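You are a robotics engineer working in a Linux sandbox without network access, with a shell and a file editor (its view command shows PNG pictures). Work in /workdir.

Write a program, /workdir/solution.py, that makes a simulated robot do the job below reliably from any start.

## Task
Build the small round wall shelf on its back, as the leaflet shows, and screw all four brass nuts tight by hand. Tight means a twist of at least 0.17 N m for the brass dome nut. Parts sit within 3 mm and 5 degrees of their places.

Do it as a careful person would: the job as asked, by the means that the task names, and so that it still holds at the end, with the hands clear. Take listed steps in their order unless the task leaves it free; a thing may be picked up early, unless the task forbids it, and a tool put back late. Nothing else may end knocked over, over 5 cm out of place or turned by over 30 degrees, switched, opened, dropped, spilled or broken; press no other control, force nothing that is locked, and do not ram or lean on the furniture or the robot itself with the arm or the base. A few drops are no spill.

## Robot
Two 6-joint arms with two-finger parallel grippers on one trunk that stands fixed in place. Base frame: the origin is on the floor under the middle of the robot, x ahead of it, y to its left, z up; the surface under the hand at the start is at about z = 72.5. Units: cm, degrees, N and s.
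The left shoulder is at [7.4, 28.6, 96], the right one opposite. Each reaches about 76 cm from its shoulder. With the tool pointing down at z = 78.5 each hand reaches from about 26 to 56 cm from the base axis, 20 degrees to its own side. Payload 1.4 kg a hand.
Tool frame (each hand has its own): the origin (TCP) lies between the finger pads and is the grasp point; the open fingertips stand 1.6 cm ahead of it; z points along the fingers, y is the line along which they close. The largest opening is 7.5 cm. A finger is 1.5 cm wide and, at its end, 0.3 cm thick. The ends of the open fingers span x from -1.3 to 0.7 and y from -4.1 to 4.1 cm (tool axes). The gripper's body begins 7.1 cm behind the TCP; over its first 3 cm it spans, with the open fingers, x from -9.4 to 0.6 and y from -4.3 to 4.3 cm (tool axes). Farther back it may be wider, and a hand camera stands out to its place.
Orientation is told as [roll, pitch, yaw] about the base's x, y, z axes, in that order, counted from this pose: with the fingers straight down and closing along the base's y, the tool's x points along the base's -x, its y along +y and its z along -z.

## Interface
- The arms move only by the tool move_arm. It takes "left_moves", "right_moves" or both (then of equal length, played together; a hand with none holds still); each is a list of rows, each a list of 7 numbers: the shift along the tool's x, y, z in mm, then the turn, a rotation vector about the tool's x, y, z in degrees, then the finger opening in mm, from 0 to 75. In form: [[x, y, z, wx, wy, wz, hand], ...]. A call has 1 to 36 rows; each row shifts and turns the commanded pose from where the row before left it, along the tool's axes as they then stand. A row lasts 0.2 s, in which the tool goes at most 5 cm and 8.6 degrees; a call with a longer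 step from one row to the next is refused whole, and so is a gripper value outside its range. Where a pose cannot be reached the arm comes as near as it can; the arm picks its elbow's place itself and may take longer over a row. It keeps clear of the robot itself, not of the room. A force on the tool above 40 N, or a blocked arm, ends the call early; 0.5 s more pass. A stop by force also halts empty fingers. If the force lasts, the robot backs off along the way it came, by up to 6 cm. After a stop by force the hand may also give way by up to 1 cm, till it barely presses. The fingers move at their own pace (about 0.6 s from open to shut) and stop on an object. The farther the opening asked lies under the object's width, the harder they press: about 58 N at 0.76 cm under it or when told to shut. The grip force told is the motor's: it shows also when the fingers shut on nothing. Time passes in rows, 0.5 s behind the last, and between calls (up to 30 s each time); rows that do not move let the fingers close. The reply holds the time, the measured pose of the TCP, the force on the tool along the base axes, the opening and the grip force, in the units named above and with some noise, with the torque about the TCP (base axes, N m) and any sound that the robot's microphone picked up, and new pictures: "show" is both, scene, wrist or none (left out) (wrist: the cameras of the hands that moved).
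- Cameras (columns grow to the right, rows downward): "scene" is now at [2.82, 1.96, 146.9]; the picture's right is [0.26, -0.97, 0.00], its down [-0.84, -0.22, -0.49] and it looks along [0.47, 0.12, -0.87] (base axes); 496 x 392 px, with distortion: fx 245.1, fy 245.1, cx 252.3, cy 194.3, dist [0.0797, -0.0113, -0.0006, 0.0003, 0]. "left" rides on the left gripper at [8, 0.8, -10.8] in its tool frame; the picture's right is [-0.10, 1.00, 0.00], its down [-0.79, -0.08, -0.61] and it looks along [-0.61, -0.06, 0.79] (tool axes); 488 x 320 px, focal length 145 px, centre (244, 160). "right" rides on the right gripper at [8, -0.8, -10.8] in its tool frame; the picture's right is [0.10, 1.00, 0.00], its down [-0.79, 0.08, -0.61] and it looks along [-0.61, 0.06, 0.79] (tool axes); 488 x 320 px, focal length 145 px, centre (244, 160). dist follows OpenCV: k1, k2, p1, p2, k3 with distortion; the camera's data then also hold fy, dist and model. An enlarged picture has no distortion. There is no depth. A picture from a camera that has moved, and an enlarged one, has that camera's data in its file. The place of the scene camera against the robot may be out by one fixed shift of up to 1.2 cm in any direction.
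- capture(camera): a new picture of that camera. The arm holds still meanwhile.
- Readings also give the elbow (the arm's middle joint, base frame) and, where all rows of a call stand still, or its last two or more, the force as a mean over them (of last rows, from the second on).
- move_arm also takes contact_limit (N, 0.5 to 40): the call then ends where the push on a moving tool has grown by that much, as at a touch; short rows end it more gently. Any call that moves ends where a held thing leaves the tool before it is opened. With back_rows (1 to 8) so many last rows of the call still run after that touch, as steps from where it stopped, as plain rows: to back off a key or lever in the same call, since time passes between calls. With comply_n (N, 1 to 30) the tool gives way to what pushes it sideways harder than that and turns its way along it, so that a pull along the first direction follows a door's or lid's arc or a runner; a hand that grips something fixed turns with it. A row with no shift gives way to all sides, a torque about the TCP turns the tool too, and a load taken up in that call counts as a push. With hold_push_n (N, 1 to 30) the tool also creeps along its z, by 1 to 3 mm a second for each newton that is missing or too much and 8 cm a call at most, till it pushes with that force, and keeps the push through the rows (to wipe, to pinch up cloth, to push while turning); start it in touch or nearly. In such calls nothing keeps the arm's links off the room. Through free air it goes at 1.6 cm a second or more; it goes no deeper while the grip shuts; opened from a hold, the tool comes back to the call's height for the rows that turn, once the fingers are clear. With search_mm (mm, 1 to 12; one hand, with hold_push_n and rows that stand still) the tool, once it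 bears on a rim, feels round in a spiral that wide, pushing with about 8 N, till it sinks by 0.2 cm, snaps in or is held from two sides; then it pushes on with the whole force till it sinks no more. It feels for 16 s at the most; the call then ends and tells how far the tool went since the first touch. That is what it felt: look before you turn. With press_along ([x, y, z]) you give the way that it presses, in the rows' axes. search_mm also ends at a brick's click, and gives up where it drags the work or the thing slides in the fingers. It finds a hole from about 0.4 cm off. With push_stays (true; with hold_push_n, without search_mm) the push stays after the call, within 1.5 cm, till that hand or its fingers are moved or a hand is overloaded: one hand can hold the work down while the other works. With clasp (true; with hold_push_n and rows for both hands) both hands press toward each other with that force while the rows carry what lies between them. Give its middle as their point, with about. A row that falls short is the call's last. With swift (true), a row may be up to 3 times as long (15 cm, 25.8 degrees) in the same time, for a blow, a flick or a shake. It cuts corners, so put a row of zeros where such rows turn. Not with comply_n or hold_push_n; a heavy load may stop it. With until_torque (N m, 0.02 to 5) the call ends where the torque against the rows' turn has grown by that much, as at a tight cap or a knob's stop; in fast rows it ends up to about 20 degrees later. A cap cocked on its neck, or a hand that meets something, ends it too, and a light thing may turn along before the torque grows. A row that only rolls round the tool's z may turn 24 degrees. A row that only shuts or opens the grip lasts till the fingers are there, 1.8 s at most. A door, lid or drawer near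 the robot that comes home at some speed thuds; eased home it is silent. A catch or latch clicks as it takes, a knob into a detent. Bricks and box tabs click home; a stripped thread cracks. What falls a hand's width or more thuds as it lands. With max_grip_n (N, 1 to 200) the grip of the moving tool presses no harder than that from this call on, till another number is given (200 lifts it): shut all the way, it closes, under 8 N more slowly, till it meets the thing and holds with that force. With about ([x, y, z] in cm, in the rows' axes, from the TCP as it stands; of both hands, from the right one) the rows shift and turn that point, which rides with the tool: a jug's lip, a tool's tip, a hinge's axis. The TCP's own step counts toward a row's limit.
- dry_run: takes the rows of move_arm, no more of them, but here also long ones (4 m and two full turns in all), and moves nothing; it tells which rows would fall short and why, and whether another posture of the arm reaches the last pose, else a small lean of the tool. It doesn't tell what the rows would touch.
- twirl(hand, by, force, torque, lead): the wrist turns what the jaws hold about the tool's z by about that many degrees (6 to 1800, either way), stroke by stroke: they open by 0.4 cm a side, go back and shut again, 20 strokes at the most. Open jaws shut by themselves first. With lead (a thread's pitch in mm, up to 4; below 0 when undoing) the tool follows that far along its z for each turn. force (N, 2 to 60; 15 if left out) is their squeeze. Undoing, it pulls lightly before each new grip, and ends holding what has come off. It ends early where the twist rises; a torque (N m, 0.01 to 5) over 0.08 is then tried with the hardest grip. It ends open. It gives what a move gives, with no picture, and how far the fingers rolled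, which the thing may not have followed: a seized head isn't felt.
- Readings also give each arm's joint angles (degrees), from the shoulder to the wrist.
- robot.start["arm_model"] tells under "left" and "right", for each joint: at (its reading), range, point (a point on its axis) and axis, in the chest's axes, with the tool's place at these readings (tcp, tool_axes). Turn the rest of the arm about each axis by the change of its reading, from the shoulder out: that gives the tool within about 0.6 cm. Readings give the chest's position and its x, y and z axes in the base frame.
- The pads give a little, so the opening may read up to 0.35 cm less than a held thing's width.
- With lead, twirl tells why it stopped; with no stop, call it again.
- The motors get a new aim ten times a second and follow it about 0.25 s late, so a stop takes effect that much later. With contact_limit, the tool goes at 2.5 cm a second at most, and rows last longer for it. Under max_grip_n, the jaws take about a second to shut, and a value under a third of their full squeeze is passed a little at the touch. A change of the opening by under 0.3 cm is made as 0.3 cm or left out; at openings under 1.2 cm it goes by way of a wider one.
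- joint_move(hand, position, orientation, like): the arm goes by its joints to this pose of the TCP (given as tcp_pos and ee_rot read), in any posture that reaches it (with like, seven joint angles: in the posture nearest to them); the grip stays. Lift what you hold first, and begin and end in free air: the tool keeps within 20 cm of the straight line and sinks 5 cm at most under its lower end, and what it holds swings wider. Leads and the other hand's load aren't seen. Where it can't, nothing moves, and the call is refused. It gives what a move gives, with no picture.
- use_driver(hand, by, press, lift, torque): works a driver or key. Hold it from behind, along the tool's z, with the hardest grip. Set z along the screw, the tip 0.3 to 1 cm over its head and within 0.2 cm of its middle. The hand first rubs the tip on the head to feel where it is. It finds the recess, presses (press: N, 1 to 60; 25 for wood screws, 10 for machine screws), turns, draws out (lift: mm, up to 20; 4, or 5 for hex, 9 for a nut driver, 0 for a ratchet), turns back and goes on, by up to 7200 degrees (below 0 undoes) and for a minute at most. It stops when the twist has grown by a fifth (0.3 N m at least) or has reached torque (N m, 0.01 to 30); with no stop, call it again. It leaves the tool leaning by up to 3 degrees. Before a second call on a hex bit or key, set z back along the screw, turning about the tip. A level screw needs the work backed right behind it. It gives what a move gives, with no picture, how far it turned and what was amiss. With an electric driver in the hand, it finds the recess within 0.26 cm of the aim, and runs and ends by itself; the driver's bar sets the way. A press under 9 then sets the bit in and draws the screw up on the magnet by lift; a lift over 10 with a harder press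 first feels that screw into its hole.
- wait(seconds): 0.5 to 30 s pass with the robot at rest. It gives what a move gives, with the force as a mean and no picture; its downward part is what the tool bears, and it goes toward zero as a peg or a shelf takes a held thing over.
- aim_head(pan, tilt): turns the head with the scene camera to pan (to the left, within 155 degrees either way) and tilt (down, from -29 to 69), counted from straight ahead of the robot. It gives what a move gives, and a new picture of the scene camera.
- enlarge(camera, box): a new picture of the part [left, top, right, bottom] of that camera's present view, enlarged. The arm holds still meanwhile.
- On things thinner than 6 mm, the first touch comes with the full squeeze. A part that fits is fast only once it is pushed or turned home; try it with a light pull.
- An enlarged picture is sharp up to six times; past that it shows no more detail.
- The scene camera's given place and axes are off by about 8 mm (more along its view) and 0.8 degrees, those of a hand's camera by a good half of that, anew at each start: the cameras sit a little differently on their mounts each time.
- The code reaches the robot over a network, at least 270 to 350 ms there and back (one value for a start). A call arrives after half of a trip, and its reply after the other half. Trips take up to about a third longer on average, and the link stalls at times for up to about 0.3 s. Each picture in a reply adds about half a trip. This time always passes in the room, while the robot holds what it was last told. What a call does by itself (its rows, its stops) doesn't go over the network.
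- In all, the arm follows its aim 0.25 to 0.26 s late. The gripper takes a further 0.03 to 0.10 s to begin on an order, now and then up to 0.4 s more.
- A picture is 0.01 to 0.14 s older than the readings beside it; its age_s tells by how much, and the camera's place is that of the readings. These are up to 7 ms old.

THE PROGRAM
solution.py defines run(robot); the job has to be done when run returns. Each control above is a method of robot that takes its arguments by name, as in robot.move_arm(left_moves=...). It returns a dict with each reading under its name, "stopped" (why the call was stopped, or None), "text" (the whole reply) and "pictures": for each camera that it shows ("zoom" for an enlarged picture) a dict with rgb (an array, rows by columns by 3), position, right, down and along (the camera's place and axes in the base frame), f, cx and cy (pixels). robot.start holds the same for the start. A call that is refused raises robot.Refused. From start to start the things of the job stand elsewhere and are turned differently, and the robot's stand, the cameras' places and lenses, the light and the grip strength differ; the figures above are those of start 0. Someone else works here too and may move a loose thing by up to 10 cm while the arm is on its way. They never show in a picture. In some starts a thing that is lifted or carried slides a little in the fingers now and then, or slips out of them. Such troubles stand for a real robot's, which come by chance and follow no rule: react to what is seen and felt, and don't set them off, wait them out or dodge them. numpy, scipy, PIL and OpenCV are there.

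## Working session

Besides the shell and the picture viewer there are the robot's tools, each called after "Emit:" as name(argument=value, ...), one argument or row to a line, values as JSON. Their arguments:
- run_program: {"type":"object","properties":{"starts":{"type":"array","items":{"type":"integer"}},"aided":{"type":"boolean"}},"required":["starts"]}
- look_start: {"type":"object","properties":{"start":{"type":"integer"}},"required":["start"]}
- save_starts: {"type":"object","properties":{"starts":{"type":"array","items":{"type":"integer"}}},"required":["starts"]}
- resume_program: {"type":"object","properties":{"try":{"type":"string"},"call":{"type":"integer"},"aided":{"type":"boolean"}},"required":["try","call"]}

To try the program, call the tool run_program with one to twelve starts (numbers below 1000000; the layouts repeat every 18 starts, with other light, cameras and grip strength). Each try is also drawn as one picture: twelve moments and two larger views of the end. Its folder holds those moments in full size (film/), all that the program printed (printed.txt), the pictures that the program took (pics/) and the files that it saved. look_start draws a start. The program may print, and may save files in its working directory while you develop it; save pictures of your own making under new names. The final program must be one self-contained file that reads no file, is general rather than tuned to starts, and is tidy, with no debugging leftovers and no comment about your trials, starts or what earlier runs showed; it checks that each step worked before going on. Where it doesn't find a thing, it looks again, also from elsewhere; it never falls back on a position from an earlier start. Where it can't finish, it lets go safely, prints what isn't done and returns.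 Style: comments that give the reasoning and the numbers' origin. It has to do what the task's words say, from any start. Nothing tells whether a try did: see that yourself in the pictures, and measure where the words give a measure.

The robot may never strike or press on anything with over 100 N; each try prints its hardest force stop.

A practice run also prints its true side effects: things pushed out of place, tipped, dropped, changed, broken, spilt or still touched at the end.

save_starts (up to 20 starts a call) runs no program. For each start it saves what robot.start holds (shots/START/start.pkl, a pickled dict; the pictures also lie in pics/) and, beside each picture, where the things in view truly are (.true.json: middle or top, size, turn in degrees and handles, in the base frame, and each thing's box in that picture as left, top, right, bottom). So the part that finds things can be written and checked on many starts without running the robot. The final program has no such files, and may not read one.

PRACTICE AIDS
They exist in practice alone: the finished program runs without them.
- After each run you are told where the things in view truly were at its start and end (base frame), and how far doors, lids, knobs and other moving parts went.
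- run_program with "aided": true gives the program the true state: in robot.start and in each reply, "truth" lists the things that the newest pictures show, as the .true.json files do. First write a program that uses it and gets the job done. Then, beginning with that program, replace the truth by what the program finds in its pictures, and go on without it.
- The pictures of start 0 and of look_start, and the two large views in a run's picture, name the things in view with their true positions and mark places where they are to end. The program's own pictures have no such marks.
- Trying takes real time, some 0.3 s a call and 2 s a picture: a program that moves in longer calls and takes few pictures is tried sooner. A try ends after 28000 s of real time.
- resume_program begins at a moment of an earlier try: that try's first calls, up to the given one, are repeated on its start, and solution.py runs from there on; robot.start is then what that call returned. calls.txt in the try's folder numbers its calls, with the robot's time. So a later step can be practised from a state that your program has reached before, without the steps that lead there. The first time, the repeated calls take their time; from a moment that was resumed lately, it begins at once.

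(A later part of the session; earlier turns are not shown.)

Emit:
run_program(
  starts=[130,131,132,133,134,135,136,137,138,139,140,141],
)

```text
start 130: the program ran to its end; ended at 2785 s after 1243 calls; force stops 0; side effects: none; picture: runs/039_start130/film.png
truly, at the start (base frame, cm): front hoop middle [35.5, 43.0, 75.6], turned -90.0 degrees; long drilled plank middle [35.5, -18.5, 78.4], turned 180.0 degrees; short drilled plank middle [35.5, -12.0, 78.4], turned 180.0 degrees; white spacer middle [28.9, -24.6, 73.9], turned 67.0 degrees; white spacer middle [25.2, -23.3, 73.9], turned 180.0 degrees; white spacer middle [36.0, -25.3, 73.9], turned 101.0 degrees; white spacer middle [35.1, -21.6, 73.9], turned -82.0 degrees; brass dome nut middle [21.0, -25.2, 74.2], turned -130.0 degrees; brass dome nut middle [27.8, -31.3, 74.2], turned 164.0 degrees; brass dome nut middle [39.0, -30.5, 74.2], turned 90.0 degrees; brass dome nut middle [46.0, -30.5, 74.2], turned 90.0 degrees; back hoop middle [35.5, 9.0, 80.2], turned -90.0 degrees; hoop shelf job board middle [35.5, 13.0, 74.0], turned -90.0 degrees; checked duster middle [66.5, -22.7, 74.6], its own corners [[64.1, -24.3, 72.6], [69.2, -14.0, 72.6], [69.1, -18.6, 76.9], [57.9, -33.7, 72.6]], 21% lying open; orange t-shirt middle [66.8, 2.4, 75.7], its own corners (two of the hem, then the upper outer ends) [[58.9, 2.0, 72.6], [66.1, 2.8, 72.6], [71.7, -7.4, 72.6], [61.3, 10.1, 72.6]], the middle of its top edge [75.2, 0.2, 73.0], 21% lying open
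truly, at the end (base frame, cm): front hoop middle [35.3, 9.0, 85.7], turned -90.0 degrees; long drilled plank middle [40.4, 9.0, 79.3], turned -90.0 degrees; short drilled plank middle [28.3, 9.0, 79.3], turned -91.0 degrees; white spacer middle [40.2, -2.2, 84.8], turned -6.0 degrees; white spacer middle [28.3, -0.4, 84.8], turned -46.0 degrees; brass dome nut middle [40.3, 20.2, 87.0], turned 36.0 degrees; brass dome nut middle [28.2, -0.4, 87.0], turned -25.0 degrees; brass dome nut middle [28.3, 18.4, 87.0], turned 163.0 degrees; brass dome nut middle [40.2, -2.2, 87.0], turned -165.0 degrees
The shelf is built and its four nuts are tight.

start 131: the program ran to its end; ended at 2574 s after 1222 calls; force stops 0; side effects: none; picture: runs/039_start131/film.png
truly, at the start (base frame, cm): front hoop middle [40.5, 43.0, 75.6], turned -90.0 degrees; long drilled plank middle [40.5, -18.5, 78.4], turned -180.0 degrees; short drilled plank middle [40.5, -12.0, 78.4], turned -180.0 degrees; white spacer middle [38.5, -21.8, 73.9], turned 164.0 degrees; white spacer middle [55.2, -25.6, 73.9], turned 83.0 degrees; white spacer middle [34.9, -22.2, 73.9], turned 129.0 degrees; white spacer middle [32.6, -31.4, 73.9], turned 114.0 degrees; brass dome nut middle [26.4, -24.4, 74.2], turned 126.0 degrees; brass dome nut middle [38.9, -26.5, 74.2], turned 107.0 degrees; brass dome nut middle [44.0, -30.5, 74.2], turned 90.0 degrees; brass dome nut middle [51.0, -30.5, 74.2], turned 90.0 degrees; back hoop middle [40.5, 9.0, 80.2], turned -90.0 degrees; hoop shelf job board middle [40.5, 13.0, 74.0], turned -90.0 degrees
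truly, at the end (base frame, cm): front hoop middle [40.2, 9.3, 85.7], turned -91.0 degrees; long drilled plank middle [45.3, 9.3, 79.3], turned -91.0 degrees; short drilled plank middle [33.2, 9.4, 79.3], turned -91.0 degrees; white spacer middle [33.1, 0.0, 84.8], turned -158.0 degrees; white spacer middle [45.2, -2.0, 84.8], turned 107.0 degrees; white spacer middle [33.4, 18.7, 84.8], turned -133.0 degrees; brass dome nut middle [45.3, 20.4, 87.0], turned -97.0 degrees; brass dome nut middle [33.1, -0.1, 87.0], turned -136.0 degrees; brass dome nut middle [33.3, 18.7, 87.0], turned -103.0 degrees; brass dome nut middle [45.1, -2.0, 87.0], turned -158.0 degrees
The shelf is built and its four nuts are tight.

start 132: the program ran to its end; ended at 4001 s after 2403 calls; force stops 0; side effects: none; picture: runs/039_start132/film.png
truly, at the start (base frame, cm): front hoop middle [50.5, 43.0, 75.6], turned -90.0 degrees; long drilled plank middle [50.5, -18.5, 78.4], turned 180.0 degrees; short drilled plank middle [50.5, -12.0, 78.4], turned 180.0 degrees; white spacer middle [32.3, -19.4, 73.0], turned -117.0 degrees; white spacer middle [54.8, -25.6, 73.9], turned 13.0 degrees; white spacer middle [39.7, -21.5, 73.9], turned 92.0 degrees; white spacer middle [64.6, -23.9, 73.9], turned 63.0 degrees; brass dome nut middle [34.0, -29.2, 74.2], turned 14.0 degrees; brass dome nut middle [47.2, -25.4, 74.2], turned 84.0 degrees; brass dome nut middle [54.0, -30.5, 74.2], turned 90.0 degrees; brass dome nut middle [61.0, -30.5, 74.2], turned 90.0 degrees; back hoop middle [50.5, 9.0, 80.2], turned -90.0 degrees; hoop shelf job board middle [50.5, 13.0, 74.0], turned -90.0 degrees
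truly, at the end (base frame, cm): front hoop middle [51.5, 8.7, 86.2], turned -91.0 degrees; long drilled plank middle [56.5, 8.6, 79.3], turned -91.0 degrees; short drilled plank middle [44.5, 8.9, 79.3], turned -90.0 degrees; white spacer middle [56.5, 19.9, 84.8], turned -86.0 degrees; white spacer middle [56.4, -2.5, 84.8], turned 38.0 degrees; white spacer middle [44.4, -0.6, 84.8], turned 117.0 degrees; white spacer middle [44.6, 18.3, 84.8], turned 129.0 degrees; brass dome nut middle [34.8, -29.4, 74.2], turned 14.0 degrees; brass dome nut middle [48.0, -25.6, 74.2], turned 84.0 degrees; brass dome nut middle [54.8, -30.7, 74.2], turned 90.0 degrees; brass dome nut middle [61.8, -30.7, 74.2], turned 90.0 degrees
the front hoop: it does not go down
the front hoop: it does not go down
the front hoop: it does not go down
the front hoop: it does not go down
the front hoop: it does not go down
the front hoop: it does not go down
Not done: the front hoop, the far right nut, the near right nut, the far left nut, the near left nut, the last check of the nuts

start 133: the program ran to its end; ended at 2995 s after 1386 calls; force stops 0; side effects: none; picture: runs/039_start133/film.png
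truly, at the start (base frame, cm): front hoop middle [35.5, 43.0, 75.6], turned -90.0 degrees; long drilled plank middle [35.5, -18.5, 78.4], turned 180.0 degrees; short drilled plank middle [35.5, -12.0, 78.4], turned 180.0 degrees; white spacer middle [49.1, -26.2, 73.9], turned 63.0 degrees; white spacer middle [39.7, -24.0, 73.9], turned 57.0 degrees; white spacer middle [28.9, -25.3, 73.9], turned -64.0 degrees; white spacer middle [35.8, -24.5, 73.9], turned 85.0 degrees; brass dome nut middle [20.6, -28.4, 74.2], turned 166.0 degrees; brass dome nut middle [30.3, -29.4, 74.2], turned 110.0 degrees; brass dome nut middle [39.0, -30.5, 74.2], turned 90.0 degrees; brass dome nut middle [46.0, -30.5, 74.2], turned 90.0 degrees; back hoop middle [35.5, 9.0, 80.2], turned -90.0 degrees; hoop shelf job board middle [35.5, 13.0, 74.0], turned -90.0 degrees; orange t-shirt middle [66.8, 2.4, 75.7], its own corners (two of the hem, then the upper outer ends) [[58.9, 2.0, 72.6], [66.1, 2.8, 72.6], [71.7, -7.4, 72.6], [61.3, 10.1, 72.6]], the middle of its top edge [75.2, 0.2, 73.0], 21% lying open; checked duster middle [66.5, -22.7, 74.6], its own corners [[64.1, -24.3, 72.6], [69.2, -14.0, 72.6], [69.1, -18.6, 76.9], [57.9, -33.7, 72.6]], 21% lying open
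truly, at the end (base frame, cm): front hoop middle [35.1, 9.0, 85.7], turned -88.0 degrees; long drilled plank middle [40.0, 9.1, 79.3], turned -88.0 degrees; short drilled plank middle [28.1, 8.7, 79.3], turned -88.0 degrees; white spacer middle [28.4, -0.7, 84.8], turned 118.0 degrees; white spacer middle [40.4, -2.1, 84.8], turned 111.0 degrees; brass dome nut middle [39.8, 20.3, 87.0], turned -144.0 degrees; brass dome nut middle [27.8, 18.1, 87.0], turned -118.0 degrees; brass dome nut middle [40.4, -2.1, 87.0], turned -153.0 degrees; brass dome nut middle [28.4, -0.6, 87.0], turned -138.0 degrees
The shelf is built and its four nuts are tight.

start 134: the program ran to its end; ended at 2777 s after 1379 calls; force stops 0; side effects: none; picture: runs/039_start134/film.png
truly, at the start (base frame, cm): front hoop middle [40.5, 38.0, 75.6], turned -90.0 degrees; long drilled plank middle [40.5, -23.5, 78.4], turned -180.0 degrees; short drilled plank middle [40.5, -17.0, 78.4], turned -180.0 degrees; white spacer middle [56.5, -32.3, 73.9], turned -106.0 degrees; white spacer middle [50.7, -26.5, 73.9], turned 70.0 degrees; white spacer middle [46.8, -27.3, 73.9], turned -29.0 degrees; white spacer middle [40.4, -32.0, 73.9], turned -41.0 degrees; brass dome nut middle [25.6, -28.6, 74.2], turned 115.0 degrees; brass dome nut middle [35.8, -33.9, 74.2], turned -166.0 degrees; brass dome nut middle [44.0, -35.5, 74.2], turned 90.0 degrees; brass dome nut middle [49.7, -35.6, 74.2], turned 67.0 degrees; back hoop middle [40.5, 4.0, 80.2], turned -90.0 degrees; hoop shelf job board middle [40.5, 8.0, 74.0], turned -90.0 degrees
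truly, at the end (base frame, cm): front hoop middle [40.3, 4.0, 85.7], turned -89.0 degrees; long drilled plank middle [45.3, 4.0, 79.3], turned -89.0 degrees; short drilled plank middle [33.3, 4.0, 79.3], turned -89.0 degrees; white spacer middle [33.5, -5.4, 84.8], turned -63.0 degrees; white spacer middle [45.4, -7.1, 84.8], turned -7.0 degrees; brass dome nut middle [45.2, 15.3, 87.0], turned -112.0 degrees; brass dome nut middle [33.4, -5.5, 87.0], turned -39.0 degrees; brass dome nut middle [45.5, -7.1, 87.0], turned -153.0 degrees; brass dome nut middle [33.2, 13.3, 87.0], turned 170.0 degrees
The shelf is built and its four nuts are tight.

start 135: the program ran to its end; ended at 2884 s after 1353 calls; force stops 0; side effects: none; picture: runs/039_start135/film.png
truly, at the start (base frame, cm): front hoop middle [45.5, 38.0, 75.6], turned -90.0 degrees; long drilled plank middle [45.5, -23.5, 78.4], turned 180.0 degrees; short drilled plank middle [45.5, -17.0, 78.4], turned 180.0 degrees; white spacer middle [46.1, -30.6, 73.9], turned -178.0 degrees; white spacer middle [40.5, -30.0, 73.9], turned 38.0 degrees; brass dome nut middle [33.9, -28.9, 74.2], turned -109.0 degrees; brass dome nut middle [38.7, -35.9, 74.2], turned -58.0 degrees; brass dome nut middle [49.0, -35.5, 74.2], turned 90.0 degrees; brass dome nut middle [56.0, -35.5, 74.2], turned 90.0 degrees; back hoop middle [45.5, 4.0, 80.2], turned -90.0 degrees; hoop shelf job board middle [45.5, 8.0, 74.0], turned -90.0 degrees
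truly, at the end (base frame, cm): front hoop middle [45.3, 4.0, 85.7], turned -91.0 degrees; long drilled plank middle [50.2, 3.8, 79.3], turned -91.0 degrees; short drilled plank middle [38.2, 4.0, 79.3], turned -91.0 degrees; white spacer middle [50.1, -7.3, 84.8], turned -149.0 degrees; white spacer middle [38.2, -5.3, 84.8], turned 120.0 degrees; brass dome nut middle [50.4, 15.1, 87.0], turned 46.0 degrees; brass dome nut middle [38.4, 13.5, 87.0], turned 103.0 degrees; brass dome nut middle [38.2, -5.3, 87.0], turned -148.0 degrees; brass dome nut middle [50.1, -7.3, 87.0], turned 169.0 degrees
The shelf is built and its four nuts are tight.

start 136: the program ran to its end; ended at 2990 s after 1359 calls; force stops 0; side effects: none; picture: runs/039_start136/film.png
truly, at the start (base frame, cm): front hoop middle [35.5, 43.0, 75.6], turned -90.0 degrees; long drilled plank middle [35.5, -18.5, 78.4], turned 180.0 degrees; short drilled plank middle [35.5, -12.0, 78.4], turned 180.0 degrees; white spacer middle [32.4, -25.7, 73.9], turned -167.0 degrees; white spacer middle [45.5, -25.8, 73.9], turned 34.0 degrees; white spacer middle [20.7, -32.0, 73.9], turned -67.0 degrees; white spacer middle [28.1, -23.9, 73.9], turned 74.0 degrees; brass dome nut middle [21.9, -27.4, 74.2], turned 58.0 degrees; brass dome nut middle [32.0, -30.5, 74.2], turned 90.0 degrees; brass dome nut middle [39.0, -30.5, 74.2], turned 90.0 degrees; brass dome nut middle [46.0, -30.5, 74.2], turned 90.0 degrees; back hoop middle [35.5, 9.0, 80.2], turned -90.0 degrees; hoop shelf job board middle [35.5, 13.0, 74.0], turned -90.0 degrees; orange t-shirt middle [66.8, 2.4, 75.7], its own corners (two of the hem, then the upper outer ends) [[58.9, 2.0, 72.6], [66.1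, 2.8, 72.6], [71.7, -7.4, 72.6], [61.3, 10.1, 72.6]], the middle of its top edge [75.2, 0.2, 73.0], 21% lying open
truly, at the end (base frame, cm): front hoop middle [35.1, 9.1, 85.7], turned -89.0 degrees; long drilled plank middle [40.1, 9.2, 79.3], turned -89.0 degrees; short drilled plank middle [28.1, 9.1, 79.3], turned -89.0 degrees; white spacer middle [28.3, -0.4, 84.8], turned -125.0 degrees; white spacer middle [40.3, -2.0, 84.8], turned 64.0 degrees; white spacer middle [27.8, 18.4, 84.8], turned -13.0 degrees; brass dome nut middle [27.9, 18.4, 87.0], turned 175.0 degrees; brass dome nut middle [39.9, 20.4, 87.0], turned -176.0 degrees; brass dome nut middle [40.3, -2.0, 87.0], turned -156.0 degrees; brass dome nut middle [28.2, -0.4, 87.0], turned -141.0 degrees
The shelf is built and its four nuts are tight.

start 137: the program ran to its end; ended at 3388 s after 1718 calls; force stops 0; side effects: none; picture: runs/039_start137/film.png
truly, at the start (base frame, cm): front hoop middle [35.5, 33.0, 75.6], turned -90.0 degrees; long drilled plank middle [35.5, -28.5, 78.4], turned 180.0 degrees; short drilled plank middle [35.5, -22.0, 78.4], turned 180.0 degrees; white spacer middle [20.2, -32.1, 73.9], turned 100.0 degrees; white spacer middle [41.0, -31.5, 73.9], turned 1.0 degrees; white spacer middle [36.4, -32.8, 73.9], turned -104.0 degrees; white spacer middle [51.5, -36.4, 73.9], turned 5.0 degrees; brass dome nut middle [27.5, -37.4, 74.2], turned -79.0 degrees; brass dome nut middle [32.0, -40.5, 74.2], turned 90.0 degrees; brass dome nut middle [38.1, -40.6, 74.2], turned -123.0 degrees; brass dome nut middle [42.8, -39.5, 74.2], turned -176.0 degrees; back hoop middle [35.5, -1.0, 80.2], turned -90.0 degrees; hoop shelf job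 board middle [35.5, 3.0, 74.0], turned -90.0 degrees; checked duster middle [66.5, -32.7, 74.6], its own corners [[64.1, -34.3, 72.6], [69.2, -24.0, 72.6], [69.1, -28.6, 76.9], [57.9, -43.7, 72.6]], 21% lying open; orange t-shirt middle [66.8, -7.6, 75.7], its own corners (two of the hem, then the upper outer ends) [[58.9, -8.0, 72.6], [66.1, -7.2, 72.6], [71.7, -17.4, 72.6], [61.3, 0.1, 72.6]], the middle of its top edge [75.2, -9.8, 73.0], 21% lying open
truly, at the end (base frame, cm): front hoop middle [33.9, -3.0, 85.7], turned -81.0 degrees; long drilled plank middle [38.9, -2.2, 79.3], turned -81.0 degrees; short drilled plank middle [27.0, -4.1, 79.3], turned -81.0 degrees; white spacer middle [37.2, 8.8, 84.8], turned 91.0 degrees; white spacer middle [28.5, -13.3, 84.8], turned -48.0 degrees; white spacer middle [40.6, -13.2, 84.8], turned 55.0 degrees; brass dome nut middle [25.5, 5.2, 87.0], turned 116.0 degrees; brass dome nut middle [37.1, 8.9, 87.0], turned -151.0 degrees; brass dome nut middle [28.5, -13.4, 87.0], turned 4.0 degrees; brass dome nut middle [40.6, -13.3, 87.0], turned -56.0 degrees; dragonfly plaque middle [47.5, 80.0, 76.9], turned -94.0 degrees
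the near left spacer: it does not slide down
The shelf is built and its four nuts are tight.

start 138: the program ran to its end; ended at 3049 s after 1538 calls; force stops 0; side effects: none; picture: runs/039_start138/film.png
truly, at the start (base frame, cm): front hoop middle [50.5, 43.0, 75.6], turned -90.0 degrees; long drilled plank middle [50.5, -18.5, 78.4], turned 180.0 degrees; short drilled plank middle [50.5, -12.0, 78.4], turned 180.0 degrees; white spacer middle [43.1, -21.7, 73.9], turned -40.0 degrees; white spacer middle [36.6, -30.2, 73.9], turned 13.0 degrees; white spacer middle [59.0, -23.6, 73.9], turned -56.0 degrees; white spacer middle [50.8, -26.8, 73.9], turned 175.0 degrees; brass dome nut middle [40.6, -28.6, 74.2], turned 63.0 degrees; brass dome nut middle [47.0, -30.5, 74.2], turned 90.0 degrees; brass dome nut middle [51.1, -30.5, 74.2], turned -162.0 degrees; brass dome nut middle [61.0, -30.5, 74.2], turned 90.0 degrees; back hoop middle [50.5, 9.0, 80.2], turned -90.0 degrees; hoop shelf job board middle [50.5, 13.0, 74.0], turned -90.0 degrees
truly, at the end (base frame, cm): front hoop middle [50.8, 9.2, 85.7], turned -88.0 degrees; long drilled plank middle [55.7, 9.2, 79.3], turned -88.0 degrees; short drilled plank middle [43.8, 9.0, 79.3], turned -88.0 degrees; white spacer middle [55.5, 20.4, 84.8], turned -32.0 degrees; white spacer middle [44.1, -0.5, 84.8], turned 56.0 degrees; white spacer middle [43.6, 18.3, 84.8], turned 6.0 degrees; white spacer middle [56.1, -1.9, 84.8], turned -166.0 degrees; brass dome nut middle [55.4, 20.5, 87.0], turned 158.0 degrees; brass dome nut middle [44.0, -0.5, 87.0], turned -168.0 degrees; brass dome nut middle [56.1, -1.9, 87.0], turned -96.0 degrees; brass dome nut middle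 [43.5, 18.3, 87.0], turned -133.0 degrees
the near right nut: a part slipped out of the fingers
the far left nut: a part slipped out of the fingers
The shelf is built and its four nuts are tight.

start 139: the program ran to its end; ended at 2956 s after 1329 calls; force stops 0; side effects: none; picture: runs/039_start139/film.png
truly, at the start (base frame, cm): front hoop middle [40.5, 43.0, 75.6], turned -90.0 degrees; long drilled plank middle [40.5, -18.5, 78.4], turned -180.0 degrees; short drilled plank middle [40.5, -12.0, 78.4], turned -180.0 degrees; white spacer middle [24.1, -23.5, 73.9], turned 147.0 degrees; white spacer middle [46.5, -26.9, 73.9], turned -164.0 degrees; white spacer middle [35.7, -24.5, 73.9], turned -127.0 degrees; brass dome nut middle [27.0, -32.0, 74.2], turned 123.0 degrees; brass dome nut middle [34.6, -31.1, 74.2], turned -13.0 degrees; brass dome nut middle [44.0, -30.5, 74.2], turned 90.0 degrees; brass dome nut middle [51.0, -30.5, 74.2], turned 90.0 degrees; back hoop middle [40.5, 9.0, 80.2], turned -90.0 degrees; hoop shelf job board middle [40.5, 13.0, 74.0], turned -90.0 degrees
truly, at the end (base frame, cm): front hoop middle [40.3, 9.2, 85.7], turned -87.0 degrees; long drilled plank middle [45.4, 9.4, 79.3], turned -87.0 degrees; short drilled plank middle [33.4, 8.9, 79.3], turned -87.0 degrees; white spacer middle [44.7, 20.6, 84.8], turned -131.0 degrees; white spacer middle [46.0, -1.7, 84.8], turned -128.0 degrees; white spacer middle [33.9, -0.5, 84.8], turned -89.0 degrees; brass dome nut middle [32.9, 18.2, 87.0], turned 17.0 degrees; brass dome nut middle [44.8, 20.7, 87.0], turned 166.0 degrees; brass dome nut middle [33.8, -0.5, 87.0], turned -143.0 degrees; brass dome nut middle [45.9, -1.7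, 87.0], turned -173.0 degrees
The shelf is built and its four nuts are tight.

start 140: the program ran to its end; ended at 3049 s after 1452 calls; force stops 1, the hardest at 40 N; side effects: none; picture: runs/039_start140/film.png
truly, at the start (base frame, cm): front hoop middle [45.5, 33.0, 75.6], turned -90.0 degrees; long drilled plank middle [45.5, -28.5, 78.4], turned 180.0 degrees; short drilled plank middle [45.5, -22.0, 78.4], turned 180.0 degrees; white spacer middle [44.6, -32.7, 73.9], turned -61.0 degrees; white spacer middle [51.8, -25.1, 73.9], turned 44.0 degrees; white spacer middle [51.6, -35.8, 73.9], turned -64.0 degrees; brass dome nut middle [34.0, -41.0, 74.2], turned 133.0 degrees; brass dome nut middle [42.0, -40.5, 74.2], turned 90.0 degrees; brass dome nut middle [49.0, -40.5, 74.2], turned 90.0 degrees; brass dome nut middle [56.0, -40.5, 74.2], turned 90.0 degrees; back hoop middle [45.5, -1.0, 80.2], turned -90.0 degrees; hoop shelf job board middle [45.5, 3.0, 74.0], turned -90.0 degrees
truly, at the end (base frame, cm): front hoop middle [45.1, -0.9, 85.7], turned -85.0 degrees; long drilled plank middle [50.1, -0.6, 79.3], turned -86.0 degrees; short drilled plank middle [38.1, -1.4, 79.3], turned -85.0 degrees; white spacer middle [50.9, -11.7, 84.8], turned -22.0 degrees; white spacer middle [37.4, 7.9, 84.8], turned 0.0 degrees; white spacer middle [38.8, -10.8, 84.8], turned 24.0 degrees; brass dome nut middle [49.2, 10.6, 87.0], turned -109.0 degrees; brass dome nut middle [50.9, -11.7, 87.0], turned -178.0 degrees; brass dome nut middle [38.8, -10.9, 87.0], turned -146.0 degrees; brass dome nut middle [37.4, 7.9, 87.0], turned -163.0 degrees
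the far right nut: a part slipped out of the fingers
the far right nut: a part slipped out of the fingers
The shelf is built and its four nuts are tight.

start 141: the program ran to its end; ended at 3363 s after 1546 calls; force stops 0; side effects: none; picture: runs/039_start141/film.png
truly, at the start (base frame, cm): front hoop middle [35.5, 38.0, 75.6], turned -90.0 degrees; long drilled plank middle [35.5, -23.5, 78.4], turned 180.0 degrees; short drilled plank middle [35.5, -17.0, 78.4], turned 180.0 degrees; white spacer middle [26.3, -33.4, 73.9], turned -149.0 degrees; white spacer middle [35.5, -29.8, 73.9], turned 173.0 degrees; white spacer middle [23.3, -29.6, 73.9], turned 13.0 degrees; white spacer middle [42.4, -27.9, 73.9], turned -54.0 degrees; brass dome nut middle [21.0, -37.0, 74.2], turned -70.0 degrees; brass dome nut middle [32.0, -35.5, 74.2], turned 90.0 degrees; brass dome nut middle [39.0, -35.5, 74.2], turned 90.0 degrees; brass dome nut middle [43.8, -34.9, 74.2], turned -70.0 degrees; back hoop middle [35.5, 4.0, 80.2], turned -90.0 degrees; hoop shelf job board middle [35.5, 8.0, 74.0], turned -90.0 degrees; orange t-shirt middle [66.8, -2.6, 75.7], its own corners (two of the hem, then the upper outer ends) [[58.9, -3.0, 72.6], [66.1, -2.2, 72.6], [71.7, -12.4, 72.6], [61.3, 5.1, 72.6]], the middle of its top edge [75.2, -4.8, 73.0], 21% lying open
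truly, at the end (base frame, cm): front hoop middle [35.5, 4.1, 85.7], turned -89.0 degrees; long drilled plank middle [40.6, 4.0, 79.3], turned -90.0 degrees; short drilled plank middle [28.6, 4.0, 79.3], turned -90.0 degrees; white spacer middle [40.7, -7.0, 84.8], turned -154.0 degrees; white spacer middle [28.6, -5.3, 84.8], turned -10.0 degrees; brass dome nut middle [28.5, 13.4, 87.0], turned 22.0 degrees; brass dome nut middle [40.5, 15.3, 87.0], turned -177.0 degrees; brass dome nut middle [40.6, -7.1, 87.0], turned -149.0 degrees; brass dome nut middle [28.6, -5.4, 87.0], turned 60.0 degrees; dragonfly plaque middle [47.5, 85.0, 76.9], turned -94.0 degrees
the near right spacer: it does not slide down
The shelf is built and its four nuts are tight.
```

```bash
cd /workdir; cmp solution.py dev/final_039.py && echo same; ls runs | tail -14; ls runs/039_start132 | head; cat dev/sp_check.py; cat dev/c2p.py; cat dev/mo.py
```

```text
same
037_start125
038_start125
039_start130
039_start131
039_start132
039_start133
039_start134
039_start135
039_start136
039_start137
039_start138
039_start139
039_start140
039_start141
calls.txt
film
film.png
pics
printed.txt
solution.py
import sys,glob,json,os,cv2,numpy as np
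run=sys.argv[1]; starts=sys.argv[2:]
tiles=[]
for s in starts:
    P=[]
    for f in glob.glob(f'runs/{run}_start{s}/pics/*_zoom.json'):
        d=json.load(open(f)); n=int(os.path.basename(f).split('_')[0])
        if d['position'][2]>135:
            p=np.array(d['position']); a=np.array(d['along'])+np.array(d['right'])*(248-d['cx'])/d['f']+np.array(d['down'])*(196-d['cy'])/d['f']
            P.append((n,f,d,p+a*(76-p[2])/a[2]))
    P.sort(key=lambda x:x[0])
    # looks at the front hoop where it lies at the start (y > 30), after the survey
    runs=[i for i in range(8,len(P)-3) if all(P[i-k][3][1]>28 for k in range(4)) and P[i+1][3][1]<28 and P[i][0]>250]
    i=runs[0]+1
    im=cv2.imread(P[i][1][:-4]+'png'); cv2.putText(im,f'{s} #{P[i][0]}',(5,20),0,0.7,(0,255,255),2); tiles.append(im)
while len(tiles)%4: tiles.append(tiles[0]*0)
cv2.imwrite('dev/m.png',np.vstack([np.hstack(tiles[k:k+4]) for k in range(0,len(tiles),4)]))
import sys,glob,os
run=sys.argv[1]
pics=sorted({int(os.path.basename(f).split('_')[0]) for f in glob.glob(f'/workdir/runs/{run}/pics/*.png')})[1:]
calls=[l.split() for l in open(f'/workdir/runs/{run}/calls.txt')]
k=0;m={}
for c in calls:
    if len(c)>3 and c[3] in('enlarge','aim_head'):
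        m[int(c[0])]=pics[k];k+=1
lo,hi=int(sys.argv[2]),int(sys.argv[3])
for c in calls:
    if c[0].isdigit() and lo<=int(c[0])<=hi: print(c[0],c[1],c[3],m.get(int(c[0]),''),end=' | ')
import sys,cv2,glob,numpy as np
run=sys.argv[1]; cols=int(sys.argv[2]); t=[]
for n in sys.argv[3:]:
    f=glob.glob(f'/workdir/runs/{run}/pics/{int(n):03d}_*.png')[0]
    im=cv2.imread(f); im=np.pad(im,((0,392-im.shape[0]),(0,496-im.shape[1]),(0,0))); cv2.putText(im,n,(5,20),0,0.7,(0,255,255),2); t.append(im)
while len(t)%cols: t.append(t[0]*0)
cv2.imwrite('/workdir/dev/m.png',np.vstack([np.hstack(t[k:k+cols]) for k in range(0,len(t),cols)]))
```

View /workdir/runs/039_start132/film.png

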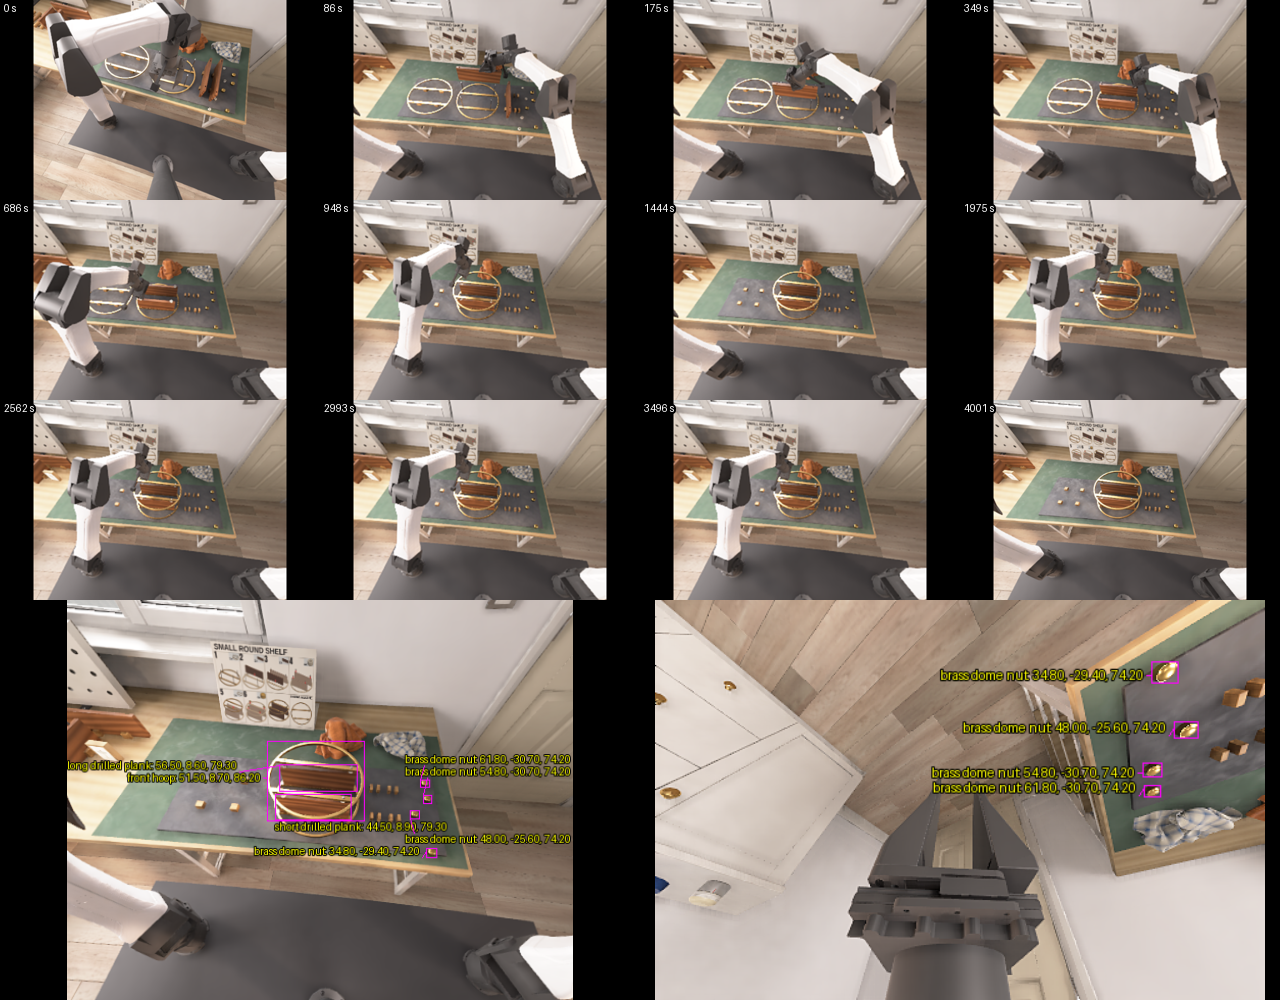

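```bash
cd /workdir; python3 dev/sp_check.py 039 130 131 133 134 135 136 137 138 139 140 141; cp dev/m.png dev/m2.png; cat runs/039_start132/printed.txt; sed -n 1,235p src/50_job.py
```

```text
the front hoop: it does not go down
the front hoop: it does not go down
the front hoop: it does not go down
the front hoop: it does not go down
the front hoop: it does not go down
the front hoop: it does not go down
Not done: the front hoop, the far right nut, the near right nut, the far left nut, the near left nut, the last check of the nuts


# ---------------------------------------------------------------- putting parts on the rods

# How closely a part is lined up (three shifts, three turns), and the pushes (N) that it gets in turn to
# enter. The holes leave 0.08 cm all round; those of the front hoop are snug and take 2 to 3 N each.
FITS = {"plank": ((0.04, 0.04, 0.22, 0.8, 0.8, 0.2), (0, 2)),
        "spacer": ((0.035, 0.035, 0.22, 2, 2, 8), (0, 2)),
        "hoop": ((0.04, 0.04, 0.22, 0.6, 0.6, 0.2), (4, 8)),
        "nut": ((0.035, 0.035, 0.22, 1.5, 1.5, 8), (2, 3.5))}
SEATED = 0.15       # twice the scatter of a height taken from pictures
ENTERED = 0.13      # a nut goes 0.25 cm over a rod's tip before it is turned; on top of it, it reads 0
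ASTRAY = 0.4        # a hole further than this from its rod's middle is beside the rod
ROD_STEP = 0.82     # so far below its tip a rod gets thicker, and parts may catch there
COCKED = 0.9        # one hole so much deeper than another is 2.5 degrees; at 4.5 a plank wedges


class Fitter(Picker):
    """Threads held parts on to the rods."""

    def pictures_of(self, arm, part, wide=True):
        """Pictures of a part on the hoop from the hand and from the head; of a small one, close-ups."""
        points = outline_points(part, self.hoop)
        if not isinstance(part, SmallPart):
            return [self.photo(arm, points, 1), self.photo(None, points, 1)]
        pictures = [self.photo(arm, [part.centre - Z], 4.5), self.photo(None, [part.centre], 1)]
        return pictures + [self.photo(arm, points, 1)] if wide else pictures

    def watch(self, arm, part, coarse=True):
        """Finds where a part at the hand is against the hoop; returns the pictures that showed it."""
        part.cov = part.cov + spread([0.03, 0.01, 0.03], [0.1, 0.2, 0.1])
        self.hoop.cov = self.hoop.cov + sliding(0.02, 0.05)
        pictures = self.pictures_of(arm, part, coarse)
        if self.look(arm, pictures, [part, self.hoop], coarse):
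            return pictures
        if coarse:
            raise Trouble("the part or the back hoop is not where it was")
        return self.watch(arm, part)

    def rod_offset(self, arm, rod):
        """How far a rod's tip stands from the middle of its hole in the front hoop, by which the hand is placed."""
        tip = self.rods[rod]
        tip.local, tip.cov = np.eye(4), spread([0.06, 0.06, 1e-3], 1e-3)
        fit(self.watch(arm, arm.held, False), [tip], [tip], self.things + [arm.held], coarse=False)
        note('ROD', tip.local[:3, 3])  #D
        return tip.local[:3, 3]

    def gauge_front(self, arm):
        """Finds how the front hoop lies on the rods.

        Under a push it rolls in the fingers, and its upper edges are easily taken for its
        lower ones. So fits are begun from several depths and tilts, till one is beyond doubt.
        """
        front, holder, random = self.front, self.front.parent, np.random.default_rng(0)
        front.attach(self.hoop, spread([0.1, 0.1, 0.3], [1.5, 1.5, 0.3]))
        self.hoop.cov = self.hoop.cov + sliding(0.05, 0.2)
        pictures, free, found = self.pictures_of(arm, front), [arm.tool, front, self.hoop], []
        before = [(frame.local, frame.cov) for frame in free]
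        while len(found) < 8 and all(share < 0.88 for share, _ in found):
            if found:
                front.local = twisted(front.local, np.sqrt(np.diag(front.cov)) * random.standard_normal(6))
            found.append((fit(pictures, self.things, free, self.things)[front][0], front.local))
            for frame, (local, cov) in zip(free, before):
                frame.local, frame.cov = local, cov
        front.local, front.cov = max(found, key=lambda item: item[0])[1], spread(0.05, 0.25)
        seen = self.look(arm, pictures, [front, self.hoop])
        front.attach(holder, spread(0.04, 0.2))
        note('GAUGE', np.array([share for share, _ in found]), self.depths(front))  #D
        if not seen:
            raise Trouble("the two hoops are not where they were")

    def entry(self, part, seat, depth=0.0):
        """The hand's pose that has the held part over its seat, its underside so far below the rods' tips."""
        return self.hoop.T @ shifted(seat, (ROD_TIP - depth - seat[2, 3]) * Z) @ inverse(part.local)

    @staticmethod
    def depths(part):
        """How far each of a part's holes has come down over its rod's tip."""
        return BOARD_Z + ROD_TIP - apply(part.T, part.shape.holes)[:, 2]

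    def on_rods(self, part, seat):
        """Whether a part has its holes over the rods that lead to this seat."""
        holes, rods = (apply(T, part.shape.holes)[:, None, :2] for T in (part.T, self.hoop.T @ seat))
        return np.linalg.norm(holes - rods[:, 0], axis=2).min(1).max() < ASTRAY and self.depths(part).mean() > ENTERED

    def is_seated(self, part, seat):
        return self.on_rods(part, seat) and self.depths(part).min() > ROD_TIP - seat[2, 3] - SEATED

    def bring_over(self, arm, seat):
        def above(lift):
            q = arm.solve(self.entry(part, seat, -0.6))
            if q is None:
                raise Trouble("a rod is out of reach")
            return q - lift * SHOULDER

        part = arm.held
        self.travel(arm, above(2))
        part.cov = part.cov + spread([0.1, 0.05, 0.1], [0.5, 0.7, 0.5])
        self.watch(arm, part)
        # A rock of every joint both ways finds the middles of their dead bands under this load.
        for goal in (above(1.2) + 1.5 * np.array([1, -1, -1, -1, 1, 1]), above(1.2)):
            arm.follow(arm.ramp(arm.q, goal))

    def line_up(self, arm, seat, tolerance, depth):
        """Sets the part a little above a depth on the rods, so that the shoulder alone will take it past."""
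        def settle(tries):
            return arm.settle(self.entry(arm.held, seat, depth), tolerance, arm.held.local[:3, 3], 0.4, tries)

        looks, tries = (2, 3) if depth else (5, 7)      # on the rods there is less to choose
        for _ in range(looks):
            settle(tries)
            self.watch(arm, arm.held, False)
            if settle(0) < 1.4:
                break
        note('pre', arm.miss(self.entry(arm.held, seat, depth), arm.held.local[:3, 3], 0.4)[0] / [1, 1, 1, DEG, DEG, DEG], 'bias', arm.bias)  #D

    def lower(self, arm, seat, depth, enough, pushes, straight):
        """Lowers the part toward a depth, pushing harder each time; returns whether it got far `enough`, and level.

        It goes `straight` down, or else by the shoulder alone, which is steadier and draws it back
        a little. Once the rods hold a part from the sides, it is wiggled as it is pushed.
        """
        part = arm.held
        for push in pushes:
            wiggle = push > 0 and self.depths(part).max() > 0.45
            if straight:
                path = arm.line(self.entry(part, seat, depth), 0.7)
                self.hoop.cov = self.hoop.cov + sliding(0.05, 0.2)
            else:
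                step = (self.depths(part).mean() - depth) / arm.jacobian(arm.q, part.T[:3, 3])[2, 1] * SHOULDER
                path = [arm.q + step * share for share in (0.25, 0.5, 0.75, 1)]
            arm.follow(path, free=False, push=push, wiggle=wiggle)
            if part is self.front:
                self.gauge_front(arm)
            else:
                self.watch(arm, part, straight)
            depths = self.depths(part)
            note('SLIDE' if straight else 'DIP', 'to %.1f push %.0f' % (depth, push), depths, 'rel', twist_between(self.entry(part, seat) @ part.local, part.T)[[0, 1, 3, 4, 5]] / [1, 1, DEG, DEG, DEG], 'lack', path[-1] - arm.q)  #D
            if np.ptp(depths) > COCKED or (depths.mean() > ENTERED and not self.on_rods(part, seat)):
                return False
            if depths.min() > enough:
                return True
        return False

    def dip(self, arm, seat, kind, depth, attempt):
        """Lines the part up just above a depth and lowers it past that.

        A leaning hand's tip creeps forward as it touches, so it aims a little short. Pictures may
        be out by more than the holes' play, so each attempt aims at the next point of a spiral.
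        """
        tolerance, pushes = FITS[kind]
        back = unit(arm.tool.T[:3, 0] * [1, 1, 0])
        aim = 0.03 * back + 0.045 * np.sqrt(attempt) * turn(Z * 2.4 * max(attempt - 1, 0)) @ back
        if kind == "spacer" and depth > 0:
            aim = aim + 0.12 * back     # as far as the thread's play allows
        self.line_up(arm, shifted(seat, aim @ self.hoop.T[:3, :3]), tolerance, depth)
        self.lower(arm, seat, depth + 0.8, depth + 0.28, pushes, straight=False)

    def back_off(self, arm, seat, depth):
        """Lifts the part to just above a depth, straight up if it is beside its rod."""
        note('SNAG', depth)  #D
        if not self.on_rods(arm.held, seat):
            arm.lift(self.depths(arm.held).max() + 0.5, 0.4)
        else:
            arm.follow(arm.line(self.entry(arm.held, seat, depth - 0.45), 0.4), free=False)
        self.watch(arm, arm.held)

    def start_on_rods(self, arm, seat, kind, attempts=range(10)):
        """Gets the held part's holes over the rods' tips."""
        part, aim = arm.held, seat
        for attempt in attempts:
            self.dip(arm, aim, kind, 0, attempt)
            if self.on_rods(part, seat):
                return
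            # In glare a white spacer looks bigger, and so nearer to the hand's camera. If it seems to
            # have stopped above the rod's tip, that gap tells how far along the line of sight it truly is.
            gap, sight = -self.depths(part).max(), (part.T - arm.camera.T)[:3, 3] @ self.hoop.T[:3, :3]
            aim = shifted(seat, gap / sight[2] * sight * [1, 1, 0]) if kind == "spacer" and gap > SEATED else seat
            note('AIM', (aim - seat)[:3, 3])  #D
            self.back_off(arm, seat, 0)
        raise Trouble("it does not go over the rods' tips")

    def slide_down(self, arm, seat, kind):
        """Slides the part down to a seat. Where it hangs up, it is lifted a little and lined up anew."""
        part, way = arm.held, ROD_TIP - seat[2, 3]
        for attempt in range(8):
            reached, moving = self.depths(part).min(), True
            while moving and ENTERED < reached < way - SEATED:
                # Short steps till it is well on: up to there, a hole that hangs up lets the part cock.
                depth = min(reached + (0.9 if reached < 2 else 4), way + 0.35)
                # A spacer has little play. If it is drawn back as it meets the rod's step, it creeps
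                # forward off the step under the push; if it meets it from ahead, it stays caught.
                at_step = kind == "spacer" and reached < ROD_STEP + 0.2
                moving = self.lower(arm, seat, depth, min(reached + 0.25, way - SEATED),
                                    (0, 2) if at_step else (0, 2, 4), straight=not at_step)
                reached = self.depths(part).min()
            if reached > way - 0.6 and self.on_rods(part, seat):
                return      # its own weight does the rest
            if reached > 0.45 and self.on_rods(part, seat):
                self.back_off(arm, seat, reached)
                self.dip(arm, seat, kind, reached, attempt)
            else:
                self.back_off(arm, seat, 0)
                self.start_on_rods(arm, seat, kind)
        self.back_off(arm, seat, 0)
        raise Trouble("it does not slide down")

    def put_on_hoop(self, arm, seat, kind, opening, short=0.0):
        """Threads the held part on, lets go so far `short` of its seat, and checks that it lies there."""
        part = arm.held
        self.bring_over(arm, seat)
        self.start_on_rods(arm, seat, kind)
        self.slide_down(arm, shifted(seat, short * Z), kind)
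        arm.let_go(opening)
        part.parent, part.local = self.hoop, seat
        for _ in range(3):
            part.cov = spread([0.04, 0.04, 0.4], 0.3)
            self.watch(arm, part)
            note('LEFT', twist_between(seat, part.local) / [1, 1, 1, DEG, DEG, DEG])  #D
            if part.local[2, 3] < seat[2, 3] + 2 * SEATED:
                return self.note_seated(part, seat)
            arm.set_opening(0)      # a nip shakes it down
            arm.set_opening(opening)
        part.attach(None, part.cov)
        raise Trouble("it does not sit on its seat")

    def note_seated(self, part, seat):
        part.parent, part.local = self.hoop, seat
        if part not in self.things:
            self.things.append(part)

    def shows_at(self, kind, rod, heights):
        """A small part that the head sees on a rod at about one of these heights, or None."""
        parts = [SmallPart(kind, pose(rod_foot(rod) + z * Z), spread([0.06, 0.06, 0.15], 0.5)) for z in heights]
        picture, found = self.photo(None, [apply(self.hoop.T, parts[0].centre)], 1), []
```

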